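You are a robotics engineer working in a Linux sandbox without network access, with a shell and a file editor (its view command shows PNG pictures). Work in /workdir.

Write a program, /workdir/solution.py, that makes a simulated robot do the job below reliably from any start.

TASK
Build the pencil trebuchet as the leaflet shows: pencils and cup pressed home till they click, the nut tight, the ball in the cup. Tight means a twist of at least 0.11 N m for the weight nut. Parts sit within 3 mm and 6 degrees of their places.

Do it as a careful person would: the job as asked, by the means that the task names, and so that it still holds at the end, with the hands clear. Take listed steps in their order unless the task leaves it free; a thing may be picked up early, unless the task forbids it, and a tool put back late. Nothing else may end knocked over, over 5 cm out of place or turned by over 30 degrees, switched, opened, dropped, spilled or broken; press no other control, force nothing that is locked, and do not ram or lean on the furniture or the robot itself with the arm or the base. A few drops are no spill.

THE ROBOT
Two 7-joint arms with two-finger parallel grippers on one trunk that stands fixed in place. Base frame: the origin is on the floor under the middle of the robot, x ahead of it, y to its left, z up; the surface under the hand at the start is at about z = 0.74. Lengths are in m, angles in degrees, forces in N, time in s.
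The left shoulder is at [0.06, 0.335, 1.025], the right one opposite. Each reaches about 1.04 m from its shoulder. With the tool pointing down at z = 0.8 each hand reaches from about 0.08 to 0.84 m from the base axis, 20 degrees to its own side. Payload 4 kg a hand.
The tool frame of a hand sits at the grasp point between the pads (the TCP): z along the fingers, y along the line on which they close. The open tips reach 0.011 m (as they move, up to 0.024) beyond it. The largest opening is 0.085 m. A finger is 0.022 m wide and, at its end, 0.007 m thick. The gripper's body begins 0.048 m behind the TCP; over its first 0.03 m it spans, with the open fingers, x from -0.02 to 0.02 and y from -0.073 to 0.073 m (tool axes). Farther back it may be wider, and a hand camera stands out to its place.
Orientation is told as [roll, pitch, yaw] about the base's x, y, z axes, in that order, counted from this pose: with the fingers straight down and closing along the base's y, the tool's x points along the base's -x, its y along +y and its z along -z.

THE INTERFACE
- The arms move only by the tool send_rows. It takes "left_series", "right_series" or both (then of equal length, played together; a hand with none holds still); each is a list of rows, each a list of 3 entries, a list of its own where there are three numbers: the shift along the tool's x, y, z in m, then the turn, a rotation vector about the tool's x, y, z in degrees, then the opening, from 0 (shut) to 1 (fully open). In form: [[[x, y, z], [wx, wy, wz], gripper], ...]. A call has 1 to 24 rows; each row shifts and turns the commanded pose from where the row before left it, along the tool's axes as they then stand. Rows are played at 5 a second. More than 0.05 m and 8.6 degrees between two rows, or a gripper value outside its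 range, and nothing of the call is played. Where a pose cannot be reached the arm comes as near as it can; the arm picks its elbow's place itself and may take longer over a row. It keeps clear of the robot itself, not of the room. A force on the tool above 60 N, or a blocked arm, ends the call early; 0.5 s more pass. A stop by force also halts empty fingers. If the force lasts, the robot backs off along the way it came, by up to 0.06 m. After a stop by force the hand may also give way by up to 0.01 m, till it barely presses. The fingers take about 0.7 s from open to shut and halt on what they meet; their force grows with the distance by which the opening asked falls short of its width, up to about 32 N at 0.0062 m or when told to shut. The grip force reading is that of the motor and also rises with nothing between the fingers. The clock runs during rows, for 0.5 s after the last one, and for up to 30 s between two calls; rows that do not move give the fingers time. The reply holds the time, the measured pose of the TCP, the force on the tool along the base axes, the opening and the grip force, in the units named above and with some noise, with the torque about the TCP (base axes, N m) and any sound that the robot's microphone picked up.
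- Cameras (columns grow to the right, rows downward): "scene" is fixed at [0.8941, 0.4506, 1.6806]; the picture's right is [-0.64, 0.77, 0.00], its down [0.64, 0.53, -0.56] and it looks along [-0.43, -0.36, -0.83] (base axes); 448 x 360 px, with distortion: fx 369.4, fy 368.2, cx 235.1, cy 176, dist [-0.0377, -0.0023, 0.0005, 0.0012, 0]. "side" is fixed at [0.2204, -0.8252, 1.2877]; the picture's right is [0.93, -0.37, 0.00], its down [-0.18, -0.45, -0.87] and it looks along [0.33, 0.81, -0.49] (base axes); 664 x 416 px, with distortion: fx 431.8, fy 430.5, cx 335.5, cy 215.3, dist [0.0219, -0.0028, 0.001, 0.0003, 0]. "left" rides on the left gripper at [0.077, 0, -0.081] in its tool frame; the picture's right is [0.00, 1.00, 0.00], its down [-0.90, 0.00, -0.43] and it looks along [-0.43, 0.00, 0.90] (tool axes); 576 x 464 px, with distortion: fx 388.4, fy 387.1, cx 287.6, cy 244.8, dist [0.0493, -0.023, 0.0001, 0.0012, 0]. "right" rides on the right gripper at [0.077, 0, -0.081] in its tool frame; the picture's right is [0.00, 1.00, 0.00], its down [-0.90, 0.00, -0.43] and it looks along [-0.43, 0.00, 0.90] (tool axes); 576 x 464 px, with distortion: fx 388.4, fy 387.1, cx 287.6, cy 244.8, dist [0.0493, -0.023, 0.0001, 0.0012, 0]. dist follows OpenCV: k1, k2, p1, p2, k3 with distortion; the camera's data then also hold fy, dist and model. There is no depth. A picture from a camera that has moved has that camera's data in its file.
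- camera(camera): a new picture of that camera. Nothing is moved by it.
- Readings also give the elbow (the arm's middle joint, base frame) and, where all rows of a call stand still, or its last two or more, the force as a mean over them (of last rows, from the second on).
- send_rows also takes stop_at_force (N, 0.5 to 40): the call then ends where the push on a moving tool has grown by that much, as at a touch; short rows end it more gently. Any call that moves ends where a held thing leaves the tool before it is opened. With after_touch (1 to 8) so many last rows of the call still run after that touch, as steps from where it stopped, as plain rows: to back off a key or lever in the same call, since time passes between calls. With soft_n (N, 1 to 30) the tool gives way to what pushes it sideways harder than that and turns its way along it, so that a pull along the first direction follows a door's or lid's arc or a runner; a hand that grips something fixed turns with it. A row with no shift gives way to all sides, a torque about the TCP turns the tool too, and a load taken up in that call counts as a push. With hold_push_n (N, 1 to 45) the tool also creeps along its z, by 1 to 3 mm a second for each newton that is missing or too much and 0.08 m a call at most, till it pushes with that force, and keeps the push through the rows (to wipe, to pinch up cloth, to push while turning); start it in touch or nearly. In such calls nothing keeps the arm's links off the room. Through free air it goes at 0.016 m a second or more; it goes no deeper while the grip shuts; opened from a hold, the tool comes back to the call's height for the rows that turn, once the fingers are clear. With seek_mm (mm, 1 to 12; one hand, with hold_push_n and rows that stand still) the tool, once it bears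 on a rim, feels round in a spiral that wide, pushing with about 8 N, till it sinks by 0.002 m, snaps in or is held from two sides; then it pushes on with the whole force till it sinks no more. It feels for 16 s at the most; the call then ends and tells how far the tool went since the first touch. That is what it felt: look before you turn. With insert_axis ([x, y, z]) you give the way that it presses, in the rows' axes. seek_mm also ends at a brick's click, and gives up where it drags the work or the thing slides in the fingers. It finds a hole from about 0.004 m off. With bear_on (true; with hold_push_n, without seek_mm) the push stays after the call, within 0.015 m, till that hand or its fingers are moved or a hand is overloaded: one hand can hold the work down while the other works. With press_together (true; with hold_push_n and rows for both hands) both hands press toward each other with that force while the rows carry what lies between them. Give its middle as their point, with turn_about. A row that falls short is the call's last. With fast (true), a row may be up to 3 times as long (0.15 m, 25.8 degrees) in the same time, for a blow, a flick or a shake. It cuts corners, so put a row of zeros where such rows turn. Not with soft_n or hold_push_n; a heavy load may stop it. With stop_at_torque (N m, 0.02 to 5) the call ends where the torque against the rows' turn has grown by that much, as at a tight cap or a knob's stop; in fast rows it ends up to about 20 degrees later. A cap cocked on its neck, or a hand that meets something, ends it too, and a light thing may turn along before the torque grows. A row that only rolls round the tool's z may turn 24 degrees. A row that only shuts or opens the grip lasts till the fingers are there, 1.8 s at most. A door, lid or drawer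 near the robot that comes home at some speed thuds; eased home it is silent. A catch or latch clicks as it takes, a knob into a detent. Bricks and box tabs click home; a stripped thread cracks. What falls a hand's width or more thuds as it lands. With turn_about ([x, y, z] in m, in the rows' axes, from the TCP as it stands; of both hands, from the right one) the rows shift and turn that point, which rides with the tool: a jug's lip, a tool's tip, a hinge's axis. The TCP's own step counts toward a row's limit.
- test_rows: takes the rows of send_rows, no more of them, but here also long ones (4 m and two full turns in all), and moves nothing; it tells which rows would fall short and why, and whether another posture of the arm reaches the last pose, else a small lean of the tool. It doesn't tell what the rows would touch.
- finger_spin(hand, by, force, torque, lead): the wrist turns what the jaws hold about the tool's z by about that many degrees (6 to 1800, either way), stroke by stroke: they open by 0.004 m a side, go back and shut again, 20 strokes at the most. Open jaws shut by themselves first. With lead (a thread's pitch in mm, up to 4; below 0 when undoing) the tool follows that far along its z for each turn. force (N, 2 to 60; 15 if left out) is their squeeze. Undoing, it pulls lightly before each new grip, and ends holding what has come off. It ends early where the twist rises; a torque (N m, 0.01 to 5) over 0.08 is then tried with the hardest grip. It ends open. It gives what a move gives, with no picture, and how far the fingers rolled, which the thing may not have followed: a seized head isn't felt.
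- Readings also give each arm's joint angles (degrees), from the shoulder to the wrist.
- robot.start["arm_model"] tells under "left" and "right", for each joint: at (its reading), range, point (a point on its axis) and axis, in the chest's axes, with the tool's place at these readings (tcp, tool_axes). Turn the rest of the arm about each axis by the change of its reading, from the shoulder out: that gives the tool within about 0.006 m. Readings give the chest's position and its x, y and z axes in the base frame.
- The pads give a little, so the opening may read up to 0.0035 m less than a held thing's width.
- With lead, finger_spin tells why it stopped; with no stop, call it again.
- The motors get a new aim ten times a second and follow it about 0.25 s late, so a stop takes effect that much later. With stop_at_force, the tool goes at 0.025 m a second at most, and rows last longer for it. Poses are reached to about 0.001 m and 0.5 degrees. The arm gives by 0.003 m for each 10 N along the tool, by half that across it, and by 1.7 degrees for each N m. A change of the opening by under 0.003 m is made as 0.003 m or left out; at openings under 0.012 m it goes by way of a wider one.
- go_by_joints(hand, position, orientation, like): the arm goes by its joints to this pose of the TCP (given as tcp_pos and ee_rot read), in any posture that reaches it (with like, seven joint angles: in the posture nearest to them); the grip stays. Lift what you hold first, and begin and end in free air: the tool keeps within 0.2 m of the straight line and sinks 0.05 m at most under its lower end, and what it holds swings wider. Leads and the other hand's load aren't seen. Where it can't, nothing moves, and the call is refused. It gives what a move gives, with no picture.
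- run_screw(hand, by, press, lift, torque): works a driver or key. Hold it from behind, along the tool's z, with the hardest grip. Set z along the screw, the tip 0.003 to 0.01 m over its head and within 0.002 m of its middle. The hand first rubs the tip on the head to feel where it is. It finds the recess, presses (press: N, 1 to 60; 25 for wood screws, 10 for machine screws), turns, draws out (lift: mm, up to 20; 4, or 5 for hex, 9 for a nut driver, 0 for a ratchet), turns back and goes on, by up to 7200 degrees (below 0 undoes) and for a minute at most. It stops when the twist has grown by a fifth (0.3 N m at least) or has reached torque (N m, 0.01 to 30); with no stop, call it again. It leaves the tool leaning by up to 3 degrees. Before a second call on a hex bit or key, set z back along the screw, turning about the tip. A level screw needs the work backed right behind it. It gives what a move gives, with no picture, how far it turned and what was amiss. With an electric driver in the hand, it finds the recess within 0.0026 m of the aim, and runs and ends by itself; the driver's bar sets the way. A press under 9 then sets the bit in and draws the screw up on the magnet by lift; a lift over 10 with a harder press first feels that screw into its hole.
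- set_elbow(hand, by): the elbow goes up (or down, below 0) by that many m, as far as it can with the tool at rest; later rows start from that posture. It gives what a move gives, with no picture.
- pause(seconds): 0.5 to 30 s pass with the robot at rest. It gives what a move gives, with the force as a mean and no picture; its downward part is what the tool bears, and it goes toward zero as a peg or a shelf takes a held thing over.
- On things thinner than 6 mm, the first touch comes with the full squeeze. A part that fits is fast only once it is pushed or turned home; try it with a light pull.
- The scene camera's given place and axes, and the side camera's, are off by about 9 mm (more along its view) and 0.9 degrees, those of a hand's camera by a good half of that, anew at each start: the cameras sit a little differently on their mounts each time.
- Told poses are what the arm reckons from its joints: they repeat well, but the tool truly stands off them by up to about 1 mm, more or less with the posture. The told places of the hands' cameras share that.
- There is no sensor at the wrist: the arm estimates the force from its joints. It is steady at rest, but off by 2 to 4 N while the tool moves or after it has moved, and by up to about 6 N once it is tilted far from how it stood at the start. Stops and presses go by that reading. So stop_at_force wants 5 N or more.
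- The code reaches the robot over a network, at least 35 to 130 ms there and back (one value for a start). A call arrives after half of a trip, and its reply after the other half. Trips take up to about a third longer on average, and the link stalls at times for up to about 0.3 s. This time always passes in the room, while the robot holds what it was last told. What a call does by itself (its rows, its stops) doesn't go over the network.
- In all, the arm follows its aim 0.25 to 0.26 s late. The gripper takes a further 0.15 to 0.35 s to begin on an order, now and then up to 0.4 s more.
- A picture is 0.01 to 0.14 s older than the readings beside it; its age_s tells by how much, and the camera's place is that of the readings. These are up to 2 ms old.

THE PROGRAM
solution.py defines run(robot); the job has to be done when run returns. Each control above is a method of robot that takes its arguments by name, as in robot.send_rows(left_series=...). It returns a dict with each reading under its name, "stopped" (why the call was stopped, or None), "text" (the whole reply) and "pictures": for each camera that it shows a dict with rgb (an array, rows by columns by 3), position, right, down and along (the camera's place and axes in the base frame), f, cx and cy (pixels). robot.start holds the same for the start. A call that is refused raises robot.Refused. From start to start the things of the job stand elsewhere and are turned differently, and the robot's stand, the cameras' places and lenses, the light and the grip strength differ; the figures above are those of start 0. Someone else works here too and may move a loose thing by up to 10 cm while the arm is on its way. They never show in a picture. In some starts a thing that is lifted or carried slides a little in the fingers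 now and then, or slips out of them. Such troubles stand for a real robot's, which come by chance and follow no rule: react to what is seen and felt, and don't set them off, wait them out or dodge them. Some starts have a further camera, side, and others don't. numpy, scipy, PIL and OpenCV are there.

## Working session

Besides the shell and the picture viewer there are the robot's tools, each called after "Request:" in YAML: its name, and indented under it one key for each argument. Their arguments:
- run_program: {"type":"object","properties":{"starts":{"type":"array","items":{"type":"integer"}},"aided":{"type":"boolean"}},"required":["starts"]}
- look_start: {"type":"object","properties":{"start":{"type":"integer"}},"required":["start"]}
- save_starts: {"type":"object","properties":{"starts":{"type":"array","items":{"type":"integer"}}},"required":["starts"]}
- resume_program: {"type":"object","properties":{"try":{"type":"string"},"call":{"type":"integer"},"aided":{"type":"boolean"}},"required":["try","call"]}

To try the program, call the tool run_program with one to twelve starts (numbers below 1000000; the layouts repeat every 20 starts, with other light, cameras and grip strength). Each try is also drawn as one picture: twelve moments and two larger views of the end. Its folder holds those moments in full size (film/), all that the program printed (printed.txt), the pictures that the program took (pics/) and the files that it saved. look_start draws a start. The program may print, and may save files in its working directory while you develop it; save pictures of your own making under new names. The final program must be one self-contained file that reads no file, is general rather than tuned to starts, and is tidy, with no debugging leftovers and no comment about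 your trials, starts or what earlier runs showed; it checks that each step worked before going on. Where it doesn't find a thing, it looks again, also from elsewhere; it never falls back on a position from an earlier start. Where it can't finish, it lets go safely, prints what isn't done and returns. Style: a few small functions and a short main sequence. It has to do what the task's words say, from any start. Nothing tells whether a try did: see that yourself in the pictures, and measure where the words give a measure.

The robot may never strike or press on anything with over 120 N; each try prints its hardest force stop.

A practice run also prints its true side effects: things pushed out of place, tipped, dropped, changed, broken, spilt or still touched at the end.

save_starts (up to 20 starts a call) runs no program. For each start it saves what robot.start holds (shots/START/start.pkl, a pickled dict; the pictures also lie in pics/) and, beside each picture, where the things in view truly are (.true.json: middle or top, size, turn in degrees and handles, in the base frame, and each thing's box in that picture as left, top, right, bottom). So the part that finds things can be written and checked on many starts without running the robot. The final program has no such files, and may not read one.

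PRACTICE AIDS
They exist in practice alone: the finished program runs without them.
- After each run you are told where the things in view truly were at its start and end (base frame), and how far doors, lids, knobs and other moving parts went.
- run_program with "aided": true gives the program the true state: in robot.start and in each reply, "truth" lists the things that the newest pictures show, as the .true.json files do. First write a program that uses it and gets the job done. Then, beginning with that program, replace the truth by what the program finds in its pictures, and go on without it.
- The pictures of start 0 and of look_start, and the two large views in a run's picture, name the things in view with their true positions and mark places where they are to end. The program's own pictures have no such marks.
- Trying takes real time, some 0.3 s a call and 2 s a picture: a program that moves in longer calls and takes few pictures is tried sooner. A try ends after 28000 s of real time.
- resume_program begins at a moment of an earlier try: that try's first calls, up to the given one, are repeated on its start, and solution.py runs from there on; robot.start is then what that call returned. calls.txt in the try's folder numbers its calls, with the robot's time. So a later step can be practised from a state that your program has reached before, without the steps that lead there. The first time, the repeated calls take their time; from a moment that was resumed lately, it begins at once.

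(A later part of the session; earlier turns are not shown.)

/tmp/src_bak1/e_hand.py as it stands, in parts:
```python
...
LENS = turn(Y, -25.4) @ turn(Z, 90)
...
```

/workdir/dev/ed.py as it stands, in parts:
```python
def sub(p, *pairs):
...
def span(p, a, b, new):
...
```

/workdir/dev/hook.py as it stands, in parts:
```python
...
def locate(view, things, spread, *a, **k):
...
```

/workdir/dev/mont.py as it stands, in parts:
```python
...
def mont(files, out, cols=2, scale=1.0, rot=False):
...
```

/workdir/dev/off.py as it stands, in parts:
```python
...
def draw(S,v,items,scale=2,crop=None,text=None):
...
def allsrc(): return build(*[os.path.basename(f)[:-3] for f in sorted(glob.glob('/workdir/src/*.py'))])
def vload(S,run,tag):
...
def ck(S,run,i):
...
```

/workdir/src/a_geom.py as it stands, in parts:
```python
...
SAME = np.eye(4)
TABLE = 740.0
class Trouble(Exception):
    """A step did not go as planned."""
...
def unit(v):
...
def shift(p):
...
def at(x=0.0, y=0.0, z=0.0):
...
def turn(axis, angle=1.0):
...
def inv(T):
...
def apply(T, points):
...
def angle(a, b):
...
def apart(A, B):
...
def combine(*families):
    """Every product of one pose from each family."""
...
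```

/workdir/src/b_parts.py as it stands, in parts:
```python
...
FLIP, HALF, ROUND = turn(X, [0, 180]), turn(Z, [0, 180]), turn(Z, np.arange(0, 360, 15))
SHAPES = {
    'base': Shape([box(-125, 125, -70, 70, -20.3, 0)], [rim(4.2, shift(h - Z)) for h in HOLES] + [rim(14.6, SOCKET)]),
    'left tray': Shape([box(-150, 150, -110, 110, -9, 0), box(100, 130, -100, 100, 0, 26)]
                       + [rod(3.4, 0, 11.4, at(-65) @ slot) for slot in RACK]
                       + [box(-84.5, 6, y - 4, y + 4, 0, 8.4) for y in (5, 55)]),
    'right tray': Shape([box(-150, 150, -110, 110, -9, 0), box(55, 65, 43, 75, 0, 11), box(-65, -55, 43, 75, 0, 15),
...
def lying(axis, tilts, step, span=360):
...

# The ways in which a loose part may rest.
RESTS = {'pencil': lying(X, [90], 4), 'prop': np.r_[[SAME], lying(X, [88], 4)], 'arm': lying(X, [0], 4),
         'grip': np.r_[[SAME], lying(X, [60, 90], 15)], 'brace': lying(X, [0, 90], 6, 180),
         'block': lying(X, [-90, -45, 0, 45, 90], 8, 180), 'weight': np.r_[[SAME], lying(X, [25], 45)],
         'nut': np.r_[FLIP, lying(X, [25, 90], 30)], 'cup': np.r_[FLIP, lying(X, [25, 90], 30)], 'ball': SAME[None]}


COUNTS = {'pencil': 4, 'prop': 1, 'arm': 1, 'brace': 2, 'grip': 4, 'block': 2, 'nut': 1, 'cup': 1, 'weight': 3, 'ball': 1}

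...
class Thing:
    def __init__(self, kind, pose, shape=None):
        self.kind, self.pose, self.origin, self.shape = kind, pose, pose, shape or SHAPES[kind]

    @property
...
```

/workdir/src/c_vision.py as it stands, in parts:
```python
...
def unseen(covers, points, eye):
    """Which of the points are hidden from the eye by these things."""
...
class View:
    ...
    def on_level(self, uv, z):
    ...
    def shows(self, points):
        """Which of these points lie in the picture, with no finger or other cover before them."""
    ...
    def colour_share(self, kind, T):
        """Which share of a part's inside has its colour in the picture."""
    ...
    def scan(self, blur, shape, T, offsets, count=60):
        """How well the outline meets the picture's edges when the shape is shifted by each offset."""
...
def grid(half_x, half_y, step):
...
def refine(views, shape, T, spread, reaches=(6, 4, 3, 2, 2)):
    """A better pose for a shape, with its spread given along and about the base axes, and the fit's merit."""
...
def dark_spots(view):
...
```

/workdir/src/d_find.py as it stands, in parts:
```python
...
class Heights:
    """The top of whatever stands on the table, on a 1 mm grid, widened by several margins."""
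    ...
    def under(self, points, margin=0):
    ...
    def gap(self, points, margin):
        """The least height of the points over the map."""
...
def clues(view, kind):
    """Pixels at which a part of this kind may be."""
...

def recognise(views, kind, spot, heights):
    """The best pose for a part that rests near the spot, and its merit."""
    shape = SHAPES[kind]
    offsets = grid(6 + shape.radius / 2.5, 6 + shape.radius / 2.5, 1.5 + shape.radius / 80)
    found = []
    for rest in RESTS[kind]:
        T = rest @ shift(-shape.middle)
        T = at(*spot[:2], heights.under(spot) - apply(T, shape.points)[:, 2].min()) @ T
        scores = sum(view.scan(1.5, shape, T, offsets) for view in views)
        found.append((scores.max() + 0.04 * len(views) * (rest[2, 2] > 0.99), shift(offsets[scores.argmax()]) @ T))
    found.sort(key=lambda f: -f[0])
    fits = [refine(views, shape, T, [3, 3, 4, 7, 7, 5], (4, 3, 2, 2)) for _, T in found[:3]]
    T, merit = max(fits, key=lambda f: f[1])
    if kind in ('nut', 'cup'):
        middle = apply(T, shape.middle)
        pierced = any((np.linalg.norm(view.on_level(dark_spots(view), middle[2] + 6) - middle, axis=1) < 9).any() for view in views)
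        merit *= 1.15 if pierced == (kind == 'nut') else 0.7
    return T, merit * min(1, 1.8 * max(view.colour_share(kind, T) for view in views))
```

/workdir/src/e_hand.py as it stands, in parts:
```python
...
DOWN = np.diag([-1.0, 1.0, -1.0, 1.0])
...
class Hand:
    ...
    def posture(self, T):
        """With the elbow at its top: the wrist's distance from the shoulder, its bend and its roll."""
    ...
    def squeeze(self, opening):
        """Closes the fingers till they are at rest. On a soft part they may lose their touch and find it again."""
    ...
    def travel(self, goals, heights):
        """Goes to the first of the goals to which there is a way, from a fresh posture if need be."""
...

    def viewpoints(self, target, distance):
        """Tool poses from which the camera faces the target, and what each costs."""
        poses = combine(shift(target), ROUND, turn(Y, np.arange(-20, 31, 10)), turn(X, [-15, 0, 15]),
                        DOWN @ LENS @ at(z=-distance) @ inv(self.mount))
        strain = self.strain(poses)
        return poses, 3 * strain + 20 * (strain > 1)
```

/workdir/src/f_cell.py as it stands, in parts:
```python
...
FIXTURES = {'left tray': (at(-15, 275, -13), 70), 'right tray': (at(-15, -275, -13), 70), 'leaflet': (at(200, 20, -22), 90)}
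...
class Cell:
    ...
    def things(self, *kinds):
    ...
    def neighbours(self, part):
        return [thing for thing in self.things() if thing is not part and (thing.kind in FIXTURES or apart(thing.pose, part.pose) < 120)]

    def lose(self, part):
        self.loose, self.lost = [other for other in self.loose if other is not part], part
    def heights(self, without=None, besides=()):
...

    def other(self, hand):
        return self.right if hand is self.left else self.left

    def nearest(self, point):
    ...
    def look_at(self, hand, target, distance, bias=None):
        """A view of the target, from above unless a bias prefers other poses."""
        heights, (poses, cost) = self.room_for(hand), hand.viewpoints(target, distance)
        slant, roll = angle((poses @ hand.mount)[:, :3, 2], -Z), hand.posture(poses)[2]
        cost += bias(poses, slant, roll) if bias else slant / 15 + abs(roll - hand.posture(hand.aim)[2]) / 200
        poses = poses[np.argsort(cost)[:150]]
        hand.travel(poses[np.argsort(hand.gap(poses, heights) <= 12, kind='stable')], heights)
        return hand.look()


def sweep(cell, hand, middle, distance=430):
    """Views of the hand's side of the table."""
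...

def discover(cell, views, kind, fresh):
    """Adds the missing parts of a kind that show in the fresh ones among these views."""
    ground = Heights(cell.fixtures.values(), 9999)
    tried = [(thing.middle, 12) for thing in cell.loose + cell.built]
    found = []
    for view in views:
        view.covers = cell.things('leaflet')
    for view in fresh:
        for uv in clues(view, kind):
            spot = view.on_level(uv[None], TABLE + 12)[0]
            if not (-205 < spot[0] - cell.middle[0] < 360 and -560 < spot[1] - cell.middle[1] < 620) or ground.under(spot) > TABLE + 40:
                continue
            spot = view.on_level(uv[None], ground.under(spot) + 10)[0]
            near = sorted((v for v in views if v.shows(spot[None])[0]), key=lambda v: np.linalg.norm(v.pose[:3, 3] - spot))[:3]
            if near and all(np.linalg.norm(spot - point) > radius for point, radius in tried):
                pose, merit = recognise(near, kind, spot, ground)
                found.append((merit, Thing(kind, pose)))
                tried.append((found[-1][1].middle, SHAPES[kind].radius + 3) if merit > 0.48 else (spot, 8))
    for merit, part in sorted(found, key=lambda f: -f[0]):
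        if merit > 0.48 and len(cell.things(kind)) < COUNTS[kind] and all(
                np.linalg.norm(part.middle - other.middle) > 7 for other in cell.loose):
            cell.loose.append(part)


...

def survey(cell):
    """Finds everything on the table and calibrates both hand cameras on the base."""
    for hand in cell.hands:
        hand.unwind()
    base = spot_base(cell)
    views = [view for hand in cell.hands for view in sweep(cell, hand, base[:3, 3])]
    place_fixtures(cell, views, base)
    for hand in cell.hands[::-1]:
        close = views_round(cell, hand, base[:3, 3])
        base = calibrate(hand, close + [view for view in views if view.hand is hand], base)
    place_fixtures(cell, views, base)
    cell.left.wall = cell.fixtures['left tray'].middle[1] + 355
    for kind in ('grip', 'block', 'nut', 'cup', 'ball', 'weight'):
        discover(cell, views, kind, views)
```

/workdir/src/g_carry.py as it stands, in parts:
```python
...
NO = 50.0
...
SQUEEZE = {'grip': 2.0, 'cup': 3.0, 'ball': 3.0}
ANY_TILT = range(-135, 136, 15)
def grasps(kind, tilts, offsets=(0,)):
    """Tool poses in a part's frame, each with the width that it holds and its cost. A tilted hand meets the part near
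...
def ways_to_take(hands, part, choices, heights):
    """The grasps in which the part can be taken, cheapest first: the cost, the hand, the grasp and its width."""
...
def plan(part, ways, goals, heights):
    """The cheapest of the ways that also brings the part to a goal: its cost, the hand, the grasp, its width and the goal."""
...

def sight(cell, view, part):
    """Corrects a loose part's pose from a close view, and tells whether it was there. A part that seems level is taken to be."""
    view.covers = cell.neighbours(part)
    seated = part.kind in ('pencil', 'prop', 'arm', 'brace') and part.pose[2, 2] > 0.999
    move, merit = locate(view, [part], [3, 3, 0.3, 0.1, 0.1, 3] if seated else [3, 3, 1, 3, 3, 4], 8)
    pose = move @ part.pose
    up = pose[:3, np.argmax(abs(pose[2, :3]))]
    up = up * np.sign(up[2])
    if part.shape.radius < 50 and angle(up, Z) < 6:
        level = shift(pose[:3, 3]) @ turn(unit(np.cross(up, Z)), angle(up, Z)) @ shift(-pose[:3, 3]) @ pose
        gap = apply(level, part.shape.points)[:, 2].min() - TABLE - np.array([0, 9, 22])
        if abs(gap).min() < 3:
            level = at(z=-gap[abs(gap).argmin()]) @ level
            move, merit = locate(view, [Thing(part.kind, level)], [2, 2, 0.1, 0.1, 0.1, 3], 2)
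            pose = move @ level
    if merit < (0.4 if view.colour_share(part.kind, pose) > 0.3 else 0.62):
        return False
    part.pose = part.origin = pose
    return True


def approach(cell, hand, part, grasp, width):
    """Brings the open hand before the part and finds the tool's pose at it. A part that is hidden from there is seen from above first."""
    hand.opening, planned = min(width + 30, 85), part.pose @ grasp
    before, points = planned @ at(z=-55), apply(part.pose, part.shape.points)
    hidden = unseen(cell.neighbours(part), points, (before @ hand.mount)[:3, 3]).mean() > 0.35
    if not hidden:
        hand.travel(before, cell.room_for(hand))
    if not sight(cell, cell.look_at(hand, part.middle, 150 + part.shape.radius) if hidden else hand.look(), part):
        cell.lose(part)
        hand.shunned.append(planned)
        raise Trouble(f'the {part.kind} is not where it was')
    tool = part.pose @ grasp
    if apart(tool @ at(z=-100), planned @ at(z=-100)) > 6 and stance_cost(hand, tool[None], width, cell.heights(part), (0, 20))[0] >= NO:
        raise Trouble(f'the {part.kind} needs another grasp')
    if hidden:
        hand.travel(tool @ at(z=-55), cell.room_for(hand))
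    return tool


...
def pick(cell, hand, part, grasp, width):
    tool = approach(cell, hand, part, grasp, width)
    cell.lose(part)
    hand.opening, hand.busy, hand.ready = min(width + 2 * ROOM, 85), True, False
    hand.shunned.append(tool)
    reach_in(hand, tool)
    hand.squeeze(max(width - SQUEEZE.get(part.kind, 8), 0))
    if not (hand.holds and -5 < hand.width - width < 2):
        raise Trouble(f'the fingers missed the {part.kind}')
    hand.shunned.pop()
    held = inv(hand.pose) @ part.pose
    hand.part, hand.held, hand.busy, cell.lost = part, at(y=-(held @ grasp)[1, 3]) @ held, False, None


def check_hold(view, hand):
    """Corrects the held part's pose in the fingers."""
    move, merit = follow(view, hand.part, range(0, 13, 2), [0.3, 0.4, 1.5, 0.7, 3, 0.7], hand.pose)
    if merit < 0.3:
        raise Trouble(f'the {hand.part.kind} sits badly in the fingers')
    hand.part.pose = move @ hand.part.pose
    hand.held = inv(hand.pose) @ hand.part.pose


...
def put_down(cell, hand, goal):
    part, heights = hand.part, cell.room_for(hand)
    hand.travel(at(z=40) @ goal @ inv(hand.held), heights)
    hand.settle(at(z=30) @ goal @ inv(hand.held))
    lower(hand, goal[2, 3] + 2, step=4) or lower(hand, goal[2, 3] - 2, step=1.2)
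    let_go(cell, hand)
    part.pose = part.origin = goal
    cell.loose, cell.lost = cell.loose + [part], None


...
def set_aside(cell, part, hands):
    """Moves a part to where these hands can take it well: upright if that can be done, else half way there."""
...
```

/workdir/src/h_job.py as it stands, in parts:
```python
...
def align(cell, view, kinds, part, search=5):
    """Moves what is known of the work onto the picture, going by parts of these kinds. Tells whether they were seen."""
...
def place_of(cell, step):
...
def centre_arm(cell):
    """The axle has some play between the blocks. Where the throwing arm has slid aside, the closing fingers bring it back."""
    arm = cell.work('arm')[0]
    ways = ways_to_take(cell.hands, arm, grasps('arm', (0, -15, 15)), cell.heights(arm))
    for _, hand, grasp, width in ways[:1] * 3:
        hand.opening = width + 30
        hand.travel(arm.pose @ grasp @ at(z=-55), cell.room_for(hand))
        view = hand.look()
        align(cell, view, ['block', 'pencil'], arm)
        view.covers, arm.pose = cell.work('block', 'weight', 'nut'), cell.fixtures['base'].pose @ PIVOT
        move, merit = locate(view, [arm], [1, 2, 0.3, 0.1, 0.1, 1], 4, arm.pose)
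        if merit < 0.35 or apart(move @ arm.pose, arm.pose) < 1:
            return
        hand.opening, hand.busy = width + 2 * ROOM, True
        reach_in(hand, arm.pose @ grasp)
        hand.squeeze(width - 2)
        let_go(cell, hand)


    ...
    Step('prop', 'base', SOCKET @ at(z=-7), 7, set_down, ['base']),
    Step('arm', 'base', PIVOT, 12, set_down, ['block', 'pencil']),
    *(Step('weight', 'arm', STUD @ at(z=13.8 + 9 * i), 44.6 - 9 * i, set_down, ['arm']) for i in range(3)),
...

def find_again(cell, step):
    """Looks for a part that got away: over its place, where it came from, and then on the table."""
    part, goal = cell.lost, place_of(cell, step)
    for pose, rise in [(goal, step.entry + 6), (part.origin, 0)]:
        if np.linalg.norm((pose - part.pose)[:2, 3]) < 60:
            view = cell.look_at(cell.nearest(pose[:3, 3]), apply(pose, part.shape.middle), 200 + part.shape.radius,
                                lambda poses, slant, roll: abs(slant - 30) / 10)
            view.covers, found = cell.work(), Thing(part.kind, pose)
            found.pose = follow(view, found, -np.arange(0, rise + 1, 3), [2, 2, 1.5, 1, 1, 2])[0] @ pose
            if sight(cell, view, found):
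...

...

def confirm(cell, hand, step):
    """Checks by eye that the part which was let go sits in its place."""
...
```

```bash
cd /workdir/dev; cp -r ../src /tmp/src_032; python3 - <<'E'
from ed import *
span('src/b_parts.py', "# The ways in which a loose part may rest.", "COUNTS =", '''# The ways in which a loose part may rest.
RESTS = {'pencil': lying(X, [90], 4), 'prop': np.r_[FLIP, lying(X, [88], 4)], 'arm': lying(X, [0, -20, 20], 4),
         'brace': lying(X, [0, -30, 30, 90], 6, 180), 'ball': SAME[None],
         'block': np.r_[lying(X, range(-180, 180, 30), 10, 180), lying(Y, [90], 15)],
         **dict.fromkeys(['grip', 'weight'], np.r_[[SAME], lying(X, range(18, 91, 18), 20)]),
         **dict.fromkeys(['nut', 'cup'], np.r_[FLIP, lying(X, range(20, 161, 20), 30)])}

''')
sub('src/b_parts.py', '''    def __init__(self, kind, pose, shape=None):
        self.kind, self.pose, self.origin, self.shape = kind, pose, pose, shape or SHAPES[kind]
''', '''    def __init__(self, kind, pose, shape=None, sure=True):
        self.kind, self.pose, self.origin, self.shape, self.sure = kind, pose, pose, shape or SHAPES[kind], sure
''')
span('src/d_find.py', "def recognise(", None, '''def resting_poses(views, kind, spot, ground, count):
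    """The few poses in which a part that rests near the spot would best explain the pictures."""
    shape, found = SHAPES[kind], []
    offsets = grid(6 + shape.radius / 2.5, 6 + shape.radius / 2.5, 1.5 + shape.radius / 80)
    blurs = [1.5 if np.linalg.norm(view.pose[:3, 3] - spot) > 300 else 3 for view in views]
    for rest in RESTS[kind]:
        T = shift(spot) @ rest @ shift(-shape.middle)
        offsets[:, 2] -= ground.gap(apply(T, shape.points[::3]) + offsets[:, None], 0)
        scores = sum(view.scan(blur, shape, T, offsets) for view, blur in zip(views, blurs))
        found.append((scores.max() + 0.04 * len(views) * (rest[2, 2] > 0.99), shift(offsets[scores.argmax()]) @ T))
    return [T for _, T in sorted(found, key=lambda f: -f[0])[:count]]


def recognise(views, kind, poses):
    """The best fit that comes of these poses, and its merit. Colour counts too, and the hole that tells the nut from the cup."""
    shape = SHAPES[kind]
    T, merit = max((refine(views, shape, T, [3, 3, 4, 9, 9, 6], (6, 4, 3, 2, 2)) for T in poses), key=lambda f: f[1])
    T, merit = refine(views, shape, T, [3, 3, 4, 9, 9, 6], (3, 2, 2))
    if kind in ('nut', 'cup'):
        middle = apply(T, shape.middle)
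        pierced = any((np.linalg.norm(view.on_level(dark_spots(view), middle[2] + 6) - middle, axis=1) < 9).any() for view in views)
        merit *= 1.15 if pierced == (kind == 'nut') else 0.7
    return T, merit * min(1, 1.8 * max(view.colour_share(kind, T) for view in views))


def levelled(views, shape, T):
    """A part that seems to lie level on the table, a tray or the base is taken to do so."""
    up = T[:3, np.argmax(abs(T[2, :3]))]
    up = up * np.sign(up[2])
    level = shift(T[:3, 3]) @ turn(unit(np.cross(up, Z)), angle(up, Z)) @ shift(-T[:3, 3]) @ T
    gaps = apply(level, shape.points)[:, 2].min() - TABLE - np.array([0, 9, 22])
    if shape.radius > 60 or angle(up, Z) > 4 or abs(gaps).min() > 2.5:
        return T
    return refine(views, shape, at(z=-gaps[abs(gaps).argmin()]) @ level, [2, 2, 0.1, 0.1, 0.1, 3], (3, 2))[0]
''')
span('src/e_hand.py', "    def viewpoints(", None, '''    def viewpoints(self, target, distance):
        """Tool poses from which the camera faces the target, from that distance or farther, and what each costs."""
        poses = combine(shift(target), ROUND, turn(Y, np.arange(-20, 31, 10)), turn(X, [-15, 0, 15]), DOWN @ LENS,
                        shift(-np.outer(distance + np.array([0, 70, 160]), Z)), inv(self.mount))
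        strain = self.strain(poses)
        return poses, 3 * strain + 20 * (strain > 1) + 3 * (np.arange(len(poses)) % 3)
''')
sub('src/f_cell.py', '''        return [thing for thing in self.things() if thing is not part and (thing.kind in FIXTURES or apart(thing.pose, part.pose) < 120)]
''', '''        return [thing for thing in self.things()
                if thing is not part and np.linalg.norm(thing.middle - part.middle) < thing.shape.radius + part.shape.radius + 80]
''', '''    def other(self, hand):''', '''    def ground(self):
        return Heights(self.fixtures.values(), 9999)

    def other(self, hand):''', '''        poses = poses[np.argsort(cost)[:150]]
        hand.travel(poses[np.argsort(hand.gap(poses, heights) <= 12, kind='stable')], heights)
''', '''        hand.travel(poses[np.argsort(cost + 100 * (hand.gap(poses, heights) <= 12))], heights)
''')
span('src/f_cell.py', "def discover(", "def survey(", '''def views_of(cell, part):
    """Close views of a part from three sides."""
    hand, covers, views = cell.nearest(part.middle), cell.neighbours(part), []

    def bias(poses, slant, roll):
        eyes = (poses @ hand.mount)[:, :3, 3]
        novelty = np.min([50 + 0 * slant] + [angle(unit(eyes - part.middle), unit(view.pose[:3, 3] - part.middle)) for view in views], 0)
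        return (abs(slant - 30) - novelty) / 10 + 8 * unseen(covers, eyes, part.middle) + abs(roll - hand.posture(hand.aim)[2]) / 300

    for _ in range(3):
        views.append(cell.look_at(hand, part.middle, 160 + part.shape.radius, bias))
        views[-1].covers = covers
    return views


def is_new(cell, part):
    return all(np.linalg.norm(part.middle - other.middle) > 7 for other in cell.loose + cell.built)


def examine(cell, part):
    """Finds from close by how a part rests that should be about here, and lists it. Tells whether it was there."""
    views = views_of(cell, part)
    pose, merit = recognise(views, part.kind, [part.pose, *resting_poses(views, part.kind, part.middle, cell.ground(), 8)])
    part = Thing(part.kind, levelled(views, part.shape, pose))
    if merit > 0.45 and is_new(cell, part):
        cell.loose.append(part)
    return part in cell.loose


def discover(cell, views, kind, fresh):
    """What may be parts of a kind that are not listed yet, in the fresh ones among these views. The likeliest comes first."""
    ground, tried, found = cell.ground(), [(thing.middle, 12) for thing in cell.loose + cell.built], []
    for view in views:
        view.covers = cell.things('leaflet')
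    for view in fresh:
        for uv in clues(view, kind):
            spot = view.on_level(uv[None], TABLE + 12)[0]
            if not (-205 < spot[0] - cell.middle[0] < 360 and -560 < spot[1] - cell.middle[1] < 620) or ground.under(spot) > TABLE + 40:
                continue
            spot = view.on_level(uv[None], ground.under(spot) + 10)[0]
            near = sorted((v for v in views if v.shows(spot[None])[0]), key=lambda v: np.linalg.norm(v.pose[:3, 3] - spot))[:3]
            if near and all(np.linalg.norm(spot - point) > radius for point, radius in tried):
                pose, merit = recognise(near, kind, resting_poses(near, kind, spot, ground, 3))
                found.append((merit, Thing(kind, pose, sure=False)))
                tried.append((found[-1][1].middle, SHAPES[kind].radius + 3) if merit > 0.48 else (spot, 8))
    return sorted(found, key=lambda f: -f[0])


def search(cell, kind, near):
    """Looks for a missing part round a point, then all over the table."""
    def looks():
        for offset, distance in [(0 * X, 330), (-90 * X, 300), (90 * X, 300), (110 * Y, 300), (-110 * Y, 300)]:
            target = np.r_[(near + offset)[:2], TABLE]
            yield cell.look_at(cell.nearest(target), target, distance)
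        for offset, distance in [(0 * X, 430), (40 * X, 330)]:
            for hand in cell.hands:
                yield from sweep(cell, hand, base + offset, distance)

    base, views, vain = cell.fixtures['base'].middle, [], []
    for view in looks():
        views.append(view)
        for merit, part in discover(cell, views[-4:], kind, [view]):
            if merit > 0.38 and is_new(cell, part) and all(np.linalg.norm(part.middle - spot) > 10 for spot in vain):
                if examine(cell, part):
                    return
                vain.append(part.middle)
    raise Trouble(f'a {kind} is not to be found')


''')
sub('src/f_cell.py', '''        discover(cell, views, kind, views)
''', '''        for merit, part in discover(cell, views, kind, views):
            if merit > 0.48 and len(cell.things(kind)) < COUNTS[kind] and is_new(cell, part):
                cell.loose.append(part)
''')
span('src/g_carry.py', "def sight(", "def approach(", '''def sight(cell, view, part):
    """Corrects a loose part's place as this camera sees it, and tells whether it was there."""
    view.covers = cell.neighbours(part)
    move, merit = locate(view, [part], [3, 3, 0.3, 0.1, 0.1, 3], 8)
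    if merit < (0.42 if view.colour_share(part.kind, move @ part.pose) > 0.3 else 0.62):
        return False
    part.pose = part.origin = move @ part.pose
    return True


''')
sub('src/g_carry.py', "hand.squeeze(max(width - SQUEEZE.get(part.kind, 8), 0))", "hand.squeeze(width - SQUEEZE.get(part.kind, width))",
 "    if merit < 0.3:\n", "    if merit < (0.3 if hand.part.kind in ('grip', 'prop') else 0.42):\n",
 "    part.pose = part.origin = goal\n", "    part.pose, part.origin, part.sure = goal, goal, False\n",
 "set_down, ['block', 'pencil'])", "set_down, ['block'])") if 0 else sub('src/g_carry.py', "hand.squeeze(max(width - SQUEEZE.get(part.kind, 8), 0))", "hand.squeeze(width - SQUEEZE.get(part.kind, width))",
 "    if merit < 0.3:\n", "    if merit < (0.3 if hand.part.kind in ('grip', 'prop') else 0.42):\n",
 "    part.pose = part.origin = goal\n", "    part.pose, part.origin, part.sure = goal, goal, False\n")
sub('src/h_job.py', "set_down, ['block', 'pencil'])", "set_down, ['block'])", "align(cell, view, ['block', 'pencil'], arm)", "align(cell, view, ['block'], arm)")
span('src/h_job.py', "def find_again(", "def confirm(", '''def stuck_at_place(cell, step):
    """Looks for a part at or right over its place, and lists it. Tells whether it was there."""
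    goal = place_of(cell, step)
    views = views_of(cell, Thing(step.kind, goal))
    pose, merit = max((refine(views, SHAPES[step.kind], at(z=rise) @ goal, [1.5, 1.5, 1.5, 2, 2, 2], (5, 3, 2, 2))
                       for rise in np.arange(0, step.entry + 7, 3)), key=lambda found: found[1])
    part = Thing(step.kind, pose)
    if merit > 0.45 and pose[2, 3] > goal[2, 3] - 2 and is_new(cell, part):
        cell.loose.append(part)
    return part in cell.loose


def find_again(cell, step):
    """Looks for the part whose pose is in doubt: over its place, where it came from, and then on the table."""
    part = cell.lost
    near_place, near_origin = (np.linalg.norm((pose - part.pose)[:2, 3]) < 60 for pose in (place_of(cell, step), part.origin))
    if not (near_place and stuck_at_place(cell, step) or near_origin and examine(cell, Thing(part.kind, part.origin))):
        search(cell, part.kind, part.middle)
    cell.lost = None


def fetch(cell, step):
    """Takes a part for the step, in a grasp in which it can be fitted. Returns the hand that holds it."""
    goal = at(z=step.short) @ place_of(cell, step)
    hands = [cell.nearest(goal[:3, 3])] if step.kind == 'cup' else cell.hands
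    choices = grasps(step.kind, {'pencil': ANY_TILT, 'cup': (0, -15, 15)}.get(step.kind, (0, -15, 15, -30, 30)))
    for _ in range(12):
        if not any(part.kind == step.kind for part in cell.loose):
            search(cell, step.kind, goal[:3, 3])
        maps = [(part, cell.heights(part)) for part in cell.loose if part.kind == step.kind]
        options = [(plan(part, ways_to_take(hands, part, choices, heights), [goal], heights), part) for part, heights in maps]
        (cost, hand, grasp, width, _), part = min(options, key=lambda option: option[0][0] - 2 * option[1].sure)
        if not part.sure:
            cell.lose(part)
            find_again(cell, step)
        elif cost < NO:
            pick(cell, hand, part, grasp, width)
            hand.ready = True
            return hand
        else:
            set_aside(cell, part, hands)
    raise Trouble(f'the {step.kind} cannot be taken')


''')
E
cat > t7.py <<'E'
from off import *
S=allsrc(); I=[]
for run,i,kind,tags,spot in [('032_start50',17,'nut',(678,702,682),(465,-266,750)),('032_start50',17,'nut',(740,735,878),(468,-263,750)),('032_start51',15,'weight',(675,680,684),None)]:
    fx,loose,built=ck(S,run,i); V=[vload(S,run,t) for t in tags]; G=S.Heights(fx.values(),9999)
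    if spot is None: spot=V[1].on_level(V[1].centre[None],750)[0]
    spot=np.array(spot,float); t0=time.time()
    P=S.resting_poses(V,kind,spot,G,8); t1=time.time(); T,m=S.recognise(V,kind,P)
    print(kind,round(m,2),T[:3,3].round(1),T[:3,2].round(2),S.angle(T[:3,2],S.Z).round(),[int(S.angle(p[:3,2],T[:3,2])) for p in P],round(t1-t0,1),round(time.time()-t1,1))
    I+=[draw(S,v,[(S.SHAPES[kind],T)],2,240) for v in V]
mont(I,'/workdir/pics/m1.png',3)
E
python3 t7.py
```

```text
nut 0.83 [ 465.1 -263.3  748.4] [-0.03 -0.81  0.59] 54.0 [6, 13, 53, 24, 146, 37, 173, 33] 0.6 0.4
nut 0.82 [ 465.2 -263.1  748.4] [-0.03 -0.8   0.6 ] 53.0 [6, 24, 13, 53, 26, 45, 33, 36] 0.6 0.4
weight 0.72 [ 443.  -191.5  750. ] [0.01 0.36 0.93] 21.0 [6, 3, 8, 13, 21, 14, 16, 17] 0.5 0.3
```

View /workdir/pics/m1.png

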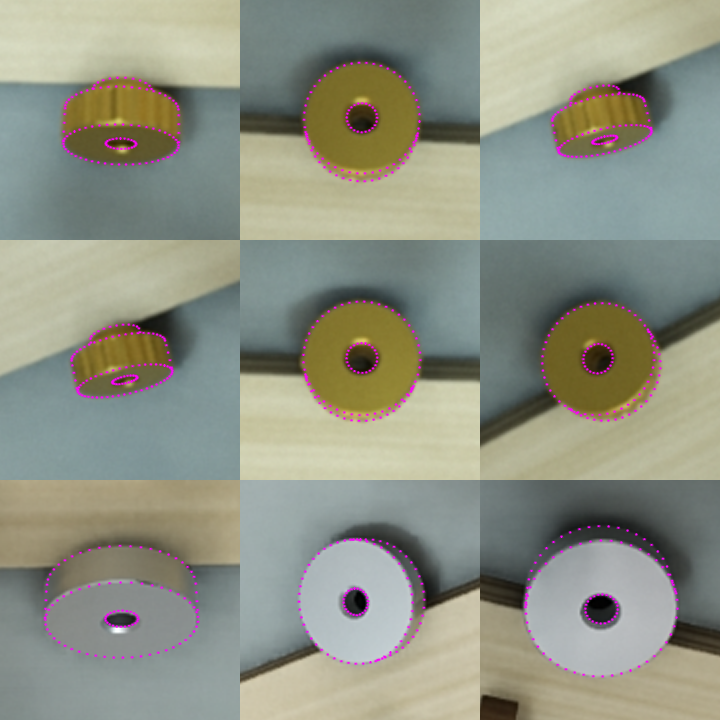

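```bash
cd /workdir/dev; python3 mk.py
```

```text
1533 lines
```

Request:
run_program:
  starts: [70,54,55,56,58,59]

```text
start 70: the program ran to its end; ended at 1691 s after 1021 calls; force stops 0; side effects: none; picture: runs/034_start70/film.png
truly, at the start (base frame, m): trebuchet base middle [0.565, 0.122, 0.751], turned -90.0 degrees; pencil grip middle [0.484, 0.55, 0.757], turned 131.0 degrees; pencil grip middle [0.512, 0.306, 0.766], turned 127.0 degrees; pencil grip middle [0.658, 0.586, 0.757], turned -137.0 degrees; pencil grip middle [0.729, 0.527, 0.757], turned -165.0 degrees; cross brace middle [0.538, 0.428, 0.762], turned 0.0 degrees; bearing block middle [0.59, 0.261, 0.76], turned 1.0 degrees; cross brace middle [0.483, 0.428, 0.762], turned 0.0 degrees; bearing block middle [0.391, 0.102, 0.759], turned 129.0 degrees; red prop middle [0.652, -0.229, 0.835], turned -92.0 degrees; throwing arm middle [0.543, -0.095, 0.79], turned -2.0 degrees; steel weight middle [0.51, -0.145, 0.753], turned 101.0 degrees; steel weight middle [0.684, -0.119, 0.753], turned 87.0 degrees; steel weight middle [0.795, -0.258, 0.744], turned -140.0 degrees; cork ball middle [0.737, -0.243, 0.751], turned -137.0 degrees; green pencil middle [0.665, 0.476, 0.838], turned -90.0 degrees
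truly, at the end (base frame, m): trebuchet base middle [0.565, 0.122, 0.751], turned -90.0 degrees; pencil grip middle [0.608, 0.146, 0.779], turned 97.0 degrees; pencil grip middle [0.523, 0.146, 0.779], turned 116.0 degrees; pencil grip middle [0.523, 0.098, 0.779], turned 146.0 degrees; pencil grip middle [0.607, 0.098, 0.779], turned 163.0 degrees; cross brace middle [0.565, 0.146, 0.801], turned 90.0 degrees; bearing block middle [0.524, 0.122, 0.923], turned -89.0 degrees; cross brace middle [0.565, 0.098, 0.801], turned 90.0 degrees; bearing block middle [0.607, 0.122, 0.923], turned 91.0 degrees; red prop middle [0.566, 0.052, 0.841], turned -63.0 degrees; throwing arm middle [0.564, 0.156, 0.955], turned -89.0 degrees; steel weight middle [0.566, 0.052, 0.946], turned 119.0 degrees; steel weight middle [0.566, 0.053, 0.955], turned 114.0 degrees; steel weight middle [0.566, 0.053, 0.964], turned -98.0 degrees; cork ball middle [0.562, 0.271, 0.955], turned -92.0 degrees; green pencil middle [0.607, 0.098, 0.834], turned -120.0 degrees
Try 1 to fit the weight: a part slipped in the fingers.
The trebuchet is built.
step 20 calls 1021 t 1690.7 cpu 98

start 54: the program ran to its end; ended at 1636 s after 962 calls; force stops 0; side effects: none; picture: runs/034_start54/film.png
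truly, at the start (base frame, m): trebuchet base middle [0.541, 0.015, 0.751], turned -91.0 degrees; pencil grip middle [0.435, 0.451, 0.757], turned 14.0 degrees; pencil grip middle [0.7, 0.007, 0.757], turned 107.0 degrees; pencil grip middle [0.469, 0.196, 0.766], turned 6.0 degrees; pencil grip middle [0.705, -0.074, 0.757], turned -34.0 degrees; cross brace middle [0.488, 0.328, 0.762], turned 0.0 degrees; bearing block middle [0.557, 0.482, 0.759], turned -106.0 degrees; cross brace middle [0.433, 0.328, 0.762], turned 0.0 degrees; bearing block middle [0.368, 0.112, 0.759], turned -150.0 degrees; red prop middle [0.609, -0.335, 0.835], turned -89.0 degrees; throwing arm middle [0.493, -0.207, 0.79], turned 1.0 degrees; steel weight middle [0.417, -0.32, 0.753], turned -149.0 degrees; steel weight middle [0.692, -0.188, 0.744], turned 71.0 degrees; steel weight middle [0.573, -0.153, 0.753], turned -40.0 degrees; cork ball middle [0.315, -0.278, 0.751], turned -102.0 degrees; green pencil middle [0.615, 0.376, 0.838], turned -90.0 degrees
truly, at the end (base frame, m): trebuchet base middle [0.541, 0.015, 0.751], turned -91.0 degrees; pencil grip middle [0.583, 0.039, 0.779], turned -26.0 degrees; pencil grip middle [0.583, -0.009, 0.779], turned 90.0 degrees; pencil grip middle [0.5, 0.039, 0.779], turned -14.0 degrees; pencil grip middle [0.498, -0.008, 0.779], turned -104.0 degrees; cross brace middle [0.541, -0.009, 0.801], turned 89.0 degrees; bearing block middle [0.583, 0.015, 0.923], turned -90.0 degrees; cross brace middle [0.541, 0.039, 0.801], turned 89.0 degrees; bearing block middle [0.499, 0.015, 0.923], turned -90.0 degrees; red prop middle [0.541, -0.055, 0.841], turned -63.0 degrees; throwing arm middle [0.54, 0.049, 0.955], turned -90.0 degrees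; steel weight middle [0.541, -0.054, 0.946], turned -119.0 degrees; steel weight middle [0.541, -0.055, 0.955], turned 91.0 degrees; steel weight middle [0.54, -0.055, 0.964], turned -58.0 degrees; cork ball middle [0.542, 0.165, 0.955], turned 152.0 degrees; green pencil middle [0.583, -0.009, 0.834], turned -121.0 degrees
Try 1 to fit the weight: the fingers missed the weight.
The trebuchet is built.
step 20 calls 962 t 1636.2 cpu 93

start 55: the program ran to its end; ended at 1973 s after 1227 calls; force stops 0; side effects: none; picture: runs/034_start55/film.png
truly, at the start (base frame, m): trebuchet base middle [0.465, 0.022, 0.751], turned -90.0 degrees; pencil grip middle [0.638, 0.207, 0.757], turned -143.0 degrees; pencil grip middle [0.377, 0.49, 0.757], turned 127.0 degrees; pencil grip middle [0.319, 0.161, 0.757], turned 74.0 degrees; pencil grip middle [0.576, -0.012, 0.757], turned 40.0 degrees; cross brace middle [0.438, 0.328, 0.762], turned 0.0 degrees; bearing block middle [0.46, 0.199, 0.768], turned 100.0 degrees; cross brace middle [0.383, 0.328, 0.762], turned 0.0 degrees; bearing block middle [0.312, -0.003, 0.759], turned 169.0 degrees; red prop middle [0.56, -0.318, 0.835], turned -89.0 degrees; throwing arm middle [0.445, -0.189, 0.79], turned 1.0 degrees; steel weight middle [0.33, -0.06, 0.744], turned 32.0 degrees; steel weight middle [0.572, -0.458, 0.744], turned 13.0 degrees; steel weight middle [0.294, -0.313, 0.751], turned -99.0 degrees; cork ball middle [0.34, -0.392, 0.751], turned -100.0 degrees; green pencil middle [0.565, 0.376, 0.838], turned -90.0 degrees
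truly, at the end (base frame, m): trebuchet base middle [0.465, 0.022, 0.751], turned -90.0 degrees; pencil grip middle [0.507, 0.047, 0.779], turned -131.0 degrees; pencil grip middle [0.423, -0.002, 0.779], turned 54.0 degrees; pencil grip middle [0.507, -0.002, 0.779], turned 117.0 degrees; pencil grip middle [0.423, 0.046, 0.779], turned 24.0 degrees; cross brace middle [0.465, -0.001, 0.801], turned 90.0 degrees; bearing block middle [0.507, 0.023, 0.923], turned 90.0 degrees; cross brace middle [0.465, 0.046, 0.801], turned 89.0 degrees; bearing block middle [0.423, 0.022, 0.923], turned 90.0 degrees; red prop middle [0.385, -0.021, 0.767], turned 75.0 degrees; throwing arm middle [0.325, 0.136, 0.806], turned -103.0 degrees; steel weight middle [0.304, 0.046, 0.757], turned 77.0 degrees; steel weight middle [0.295, 0.048, 0.757], turned 77.0 degrees; steel weight middle [0.313, 0.044, 0.757], turned 77.0 degrees; cork ball middle [0.34, -0.392, 0.751], turned -100.0 degrees; green pencil middle [0.507, -0.002, 0.834], turned -135.0 degrees
Try 1 to fit the weight: the fingers missed the weight.
Try 1 to fit the cup: a part slipped in the fingers.
Try 2 to fit the cup: the place for the cup was not to be seen.
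Try 3 to fit the cup: the cup sits badly in the fingers.
Try 4 to fit the cup: the place for the cup was not to be seen.
Try 5 to fit the cup: the place for the cup was not to be seen.
Try 6 to fit the cup: the place for the cup was not to be seen.
Try 7 to fit the cup: the place for the cup was not to be seen.
Try 8 to fit the cup: the place for the cup was not to be seen.
Try 9 to fit the cup: the place for the cup was not to be seen.
Try 10 to fit the cup: the place for the cup was not to be seen.
Try 11 to fit the cup: the place for the cup was not to be seen.
Try 12 to fit the cup: the place for the cup was not to be seen.
Not done: fit the cup, fit the ball, centre the arm.
step 18 calls 1227 t 1973.1 cpu 118

start 56: the program ran to its end; ended at 1530 s after 1107 calls; force stops 0; side effects: none; picture: runs/034_start56/film.png
truly, at the start (base frame, m): trebuchet base middle [0.534, 0.075, 0.751], turned -94.0 degrees; pencil grip middle [0.521, 0.22, 0.755], turned -112.0 degrees; pencil grip middle [0.701, 0.438, 0.757], turned -57.0 degrees; pencil grip middle [0.413, 0.179, 0.757], turned -160.0 degrees; pencil grip middle [0.335, 0.338, 0.757], turned 71.0 degrees; cross brace middle [0.488, 0.378, 0.762], turned 0.0 degrees; bearing block middle [0.677, 0.273, 0.759], turned -97.0 degrees; cross brace middle [0.433, 0.378, 0.762], turned 0.0 degrees; bearing block middle [0.663, 0.196, 0.759], turned 154.0 degrees; red prop middle [0.61, -0.273, 0.835], turned -90.0 degrees; throwing arm middle [0.496, -0.143, 0.79], turned 0.0 degrees; steel weight middle [0.369, 0.055, 0.744], turned -72.0 degrees; steel weight middle [0.331, -0.097, 0.744], turned 14.0 degrees; steel weight middle [0.456, -0.186, 0.753], turned 85.0 degrees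; cork ball middle [0.384, -0.237, 0.76], turned -38.0 degrees; green pencil middle [0.615, 0.426, 0.838], turned -90.0 degrees
truly, at the end (base frame, m): trebuchet base middle [0.534, 0.075, 0.751], turned -94.0 degrees; pencil grip middle [0.574, 0.048, 0.779], turned 104.0 degrees; pencil grip middle [0.493, 0.102, 0.779], turned -88.0 degrees; pencil grip middle [0.577, 0.096, 0.779], turned -157.0 degrees; pencil grip middle [0.49, 0.054, 0.779], turned -8.0 degrees; cross brace middle [0.532, 0.05, 0.801], turned 86.0 degrees; bearing block middle [0.492, 0.078, 0.923], turned -94.0 degrees; cross brace middle [0.535, 0.1, 0.801], turned 86.0 degrees; bearing block middle [0.575, 0.072, 0.923], turned 86.0 degrees; red prop middle [0.632, 0.01, 0.763], turned -103.0 degrees; throwing arm middle [0.482, -0.016, 0.788], turned 65.0 degrees; steel weight middle [0.438, -0.069, 0.744], turned -124.0 degrees; steel weight middle [0.521, 0.077, 0.813], turned -159.0 degrees; steel weight middle [0.529, 0.073, 0.818], turned -152.0 degrees; cork ball middle [0.384, -0.237, 0.76], turned -38.0 degrees; green pencil middle [0.574, 0.048, 0.834], turned -123.0 degrees
Try 1 to fit the nut: the nut did not go in.
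Try 2 to fit the nut: the place for the nut was not to be seen.
Try 3 to fit the nut: the place for the nut was not to be seen.
Try 4 to fit the nut: the place for the nut was not to be seen.
Try 5 to fit the nut: the place for the nut was not to be seen.
Try 6 to fit the nut: the place for the nut was not to be seen.
Try 7 to fit the nut: a part slipped in the fingers.
Try 8 to fit the nut: the place for the nut was not to be seen.
Try 9 to fit the nut: the place for the nut was not to be seen.
Try 10 to fit the nut: the place for the nut was not to be seen.
Try 11 to fit the nut: the place for the nut was not to be seen.
Try 12 to fit the nut: the place for the nut was not to be seen.
Not done: fit the nut, fit the cup, fit the ball, centre the arm.
step 17 calls 1107 t 1529.7 cpu 107

start 58: the program ran to its end; ended at 1694 s after 984 calls; force stops 0; side effects: none; picture: runs/034_start58/film.png
truly, at the start (base frame, m): trebuchet base middle [0.522, -0.011, 0.751], turned -89.0 degrees; pencil grip middle [0.528, 0.343, 0.766], turned -179.0 degrees; pencil grip middle [0.425, 0.005, 0.757], turned 170.0 degrees; pencil grip middle [0.623, -0.011, 0.757], turned -9.0 degrees; pencil grip middle [0.352, 0.239, 0.766], turned 154.0 degrees; cross brace middle [0.488, 0.278, 0.762], turned 0.0 degrees; bearing block middle [0.641, 0.422, 0.759], turned 166.0 degrees; cross brace middle [0.433, 0.278, 0.762], turned 0.0 degrees; bearing block middle [0.378, 0.357, 0.768], turned 127.0 degrees; red prop middle [0.618, -0.36, 0.835], turned -85.0 degrees; throwing arm middle [0.494, -0.24, 0.79], turned 5.0 degrees; steel weight middle [0.674, -0.387, 0.749], turned 96.0 degrees; steel weight middle [0.489, -0.413, 0.753], turned 96.0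 degrees; steel weight middle [0.632, -0.168, 0.75], turned -67.0 degrees; cork ball middle [0.343, -0.473, 0.751], turned -118.0 degrees; green pencil middle [0.615, 0.326, 0.838], turned -90.0 degrees
truly, at the end (base frame, m): trebuchet base middle [0.522, -0.011, 0.751], turned -89.0 degrees; pencil grip middle [0.48, 0.012, 0.779], turned 111.0 degrees; pencil grip middle [0.481, -0.036, 0.779], turned 118.0 degrees; pencil grip middle [0.565, -0.035, 0.779], turned -19.0 degrees; pencil grip middle [0.564, 0.014, 0.779], turned 179.0 degrees; cross brace middle [0.523, -0.035, 0.801], turned 91.0 degrees; bearing block middle [0.564, -0.01, 0.923], turned 92.0 degrees; cross brace middle [0.522, 0.012, 0.801], turned 91.0 degrees; bearing block middle [0.48, -0.012, 0.923], turned 91.0 degrees; red prop middle [0.524, -0.081, 0.841], turned -60.0 degrees; throwing arm middle [0.523, 0.023, 0.955], turned -89.0 degrees; steel weight middle [0.526, -0.081, 0.946], turned 134.0 degrees; steel weight middle [0.525, -0.08, 0.964], turned 121.0 degrees; steel weight middle [0.525, -0.08, 0.955], turned -69.0 degrees; cork ball middle [0.518, 0.139, 0.955], turned -117.0 degrees; green pencil middle [0.565, -0.035, 0.834], turned -119.0 degrees
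Try 1 to fit the weight: the weight is not where it was.
The trebuchet is built.
step 20 calls 984 t 1693.8 cpu 96

start 59: the program ran to its end; ended at 3403 s after 2388 calls; force stops 0; side effects: tb arm on the floor; picture: runs/034_start59/film.png
truly, at the start (base frame, m): trebuchet base middle [0.454, 0.023, 0.751], turned -80.0 degrees; pencil grip middle [0.318, 0.383, 0.766], turned 75.0 degrees; pencil grip middle [0.335, 0.32, 0.766], turned 70.0 degrees; pencil grip middle [0.28, 0.127, 0.757], turned 54.0 degrees; pencil grip middle [0.747, 0.28, 0.757], turned 39.0 degrees; cross brace middle [0.438, 0.328, 0.762], turned 0.0 degrees; bearing block middle [0.32, 0.004, 0.759], turned -97.0 degrees; cross brace middle [0.383, 0.328, 0.762], turned 0.0 degrees; bearing block middle [0.487, 0.445, 0.749], turned -175.0 degrees; red prop middle [0.56, -0.323, 0.835], turned -90.0 degrees; throwing arm middle [0.446, -0.193, 0.79], turned 0.0 degrees; steel weight middle [0.293, -0.278, 0.751], turned -139.0 degrees; steel weight middle [0.504, -0.157, 0.753], turned 51.0 degrees; steel weight middle [0.536, -0.457, 0.744], turned -87.0 degrees; cork ball middle [0.638, -0.237, 0.751], turned 25.0 degrees; green pencil middle [0.565, 0.376, 0.838], turned -90.0 degrees
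truly, at the end (base frame, m): trebuchet base middle [0.451, 0.025, 0.751], turned -81.0 degrees; pencil grip middle [0.496, 0.008, 0.779], turned 36.0 degrees; pencil grip middle [0.489, 0.055, 0.779], turned 75.0 degrees; pencil grip middle [0.406, 0.042, 0.779], turned 98.0 degrees; pencil grip middle [0.414, -0.005, 0.779], turned 5.0 degrees; cross brace middle [0.455, 0.001, 0.801], turned -81.0 degrees; bearing block middle [0.492, 0.031, 0.923], turned -81.0 degrees; cross brace middle [0.448, 0.049, 0.802], turned -82.0 degrees; bearing block middle [0.41, 0.019, 0.923], turned 99.0 degrees; red prop middle [0.38, -0.09, 0.765], turned 146.0 degrees; throwing arm middle [0.288, -0.012, 0.051], turned 172.0 degrees; steel weight middle [0.184, -0.005, 0.062], turned -10.0 degrees; steel weight middle [0.187, 0.012, 0.063], turned -8.0 degrees; steel weight middle [0.186, 0.003, 0.063], turned 171.0 degrees; cork ball middle [0.638, -0.237, 0.751], turned 25.0 degrees; green pencil middle [0.497, 0.007, 0.834], turned -126.0 degrees
Try 1 to fit the cup: a part slipped in the fingers.
Try 2 to fit the cup: the place for the cup was not to be seen.
Try 3 to fit the cup: the place for the cup was not to be seen.
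Try 4 to fit the cup: a cup is not to be found.
Try 5 to fit the cup: a cup is not to be found.
Try 6 to fit the cup: a cup is not to be found.
Try 7 to fit the cup: a cup is not to be found.
Try 8 to fit the cup: a cup is not to be found.
Try 9 to fit the cup: a cup is not to be found.
Try 10 to fit the cup: a cup is not to be found.
Try 11 to fit the cup: a cup is not to be found.
Try 12 to fit the cup: a cup is not to be found.
Not done: fit the cup, fit the ball, centre the arm.
step 18 calls 2388 t 3402.9 cpu 230
```

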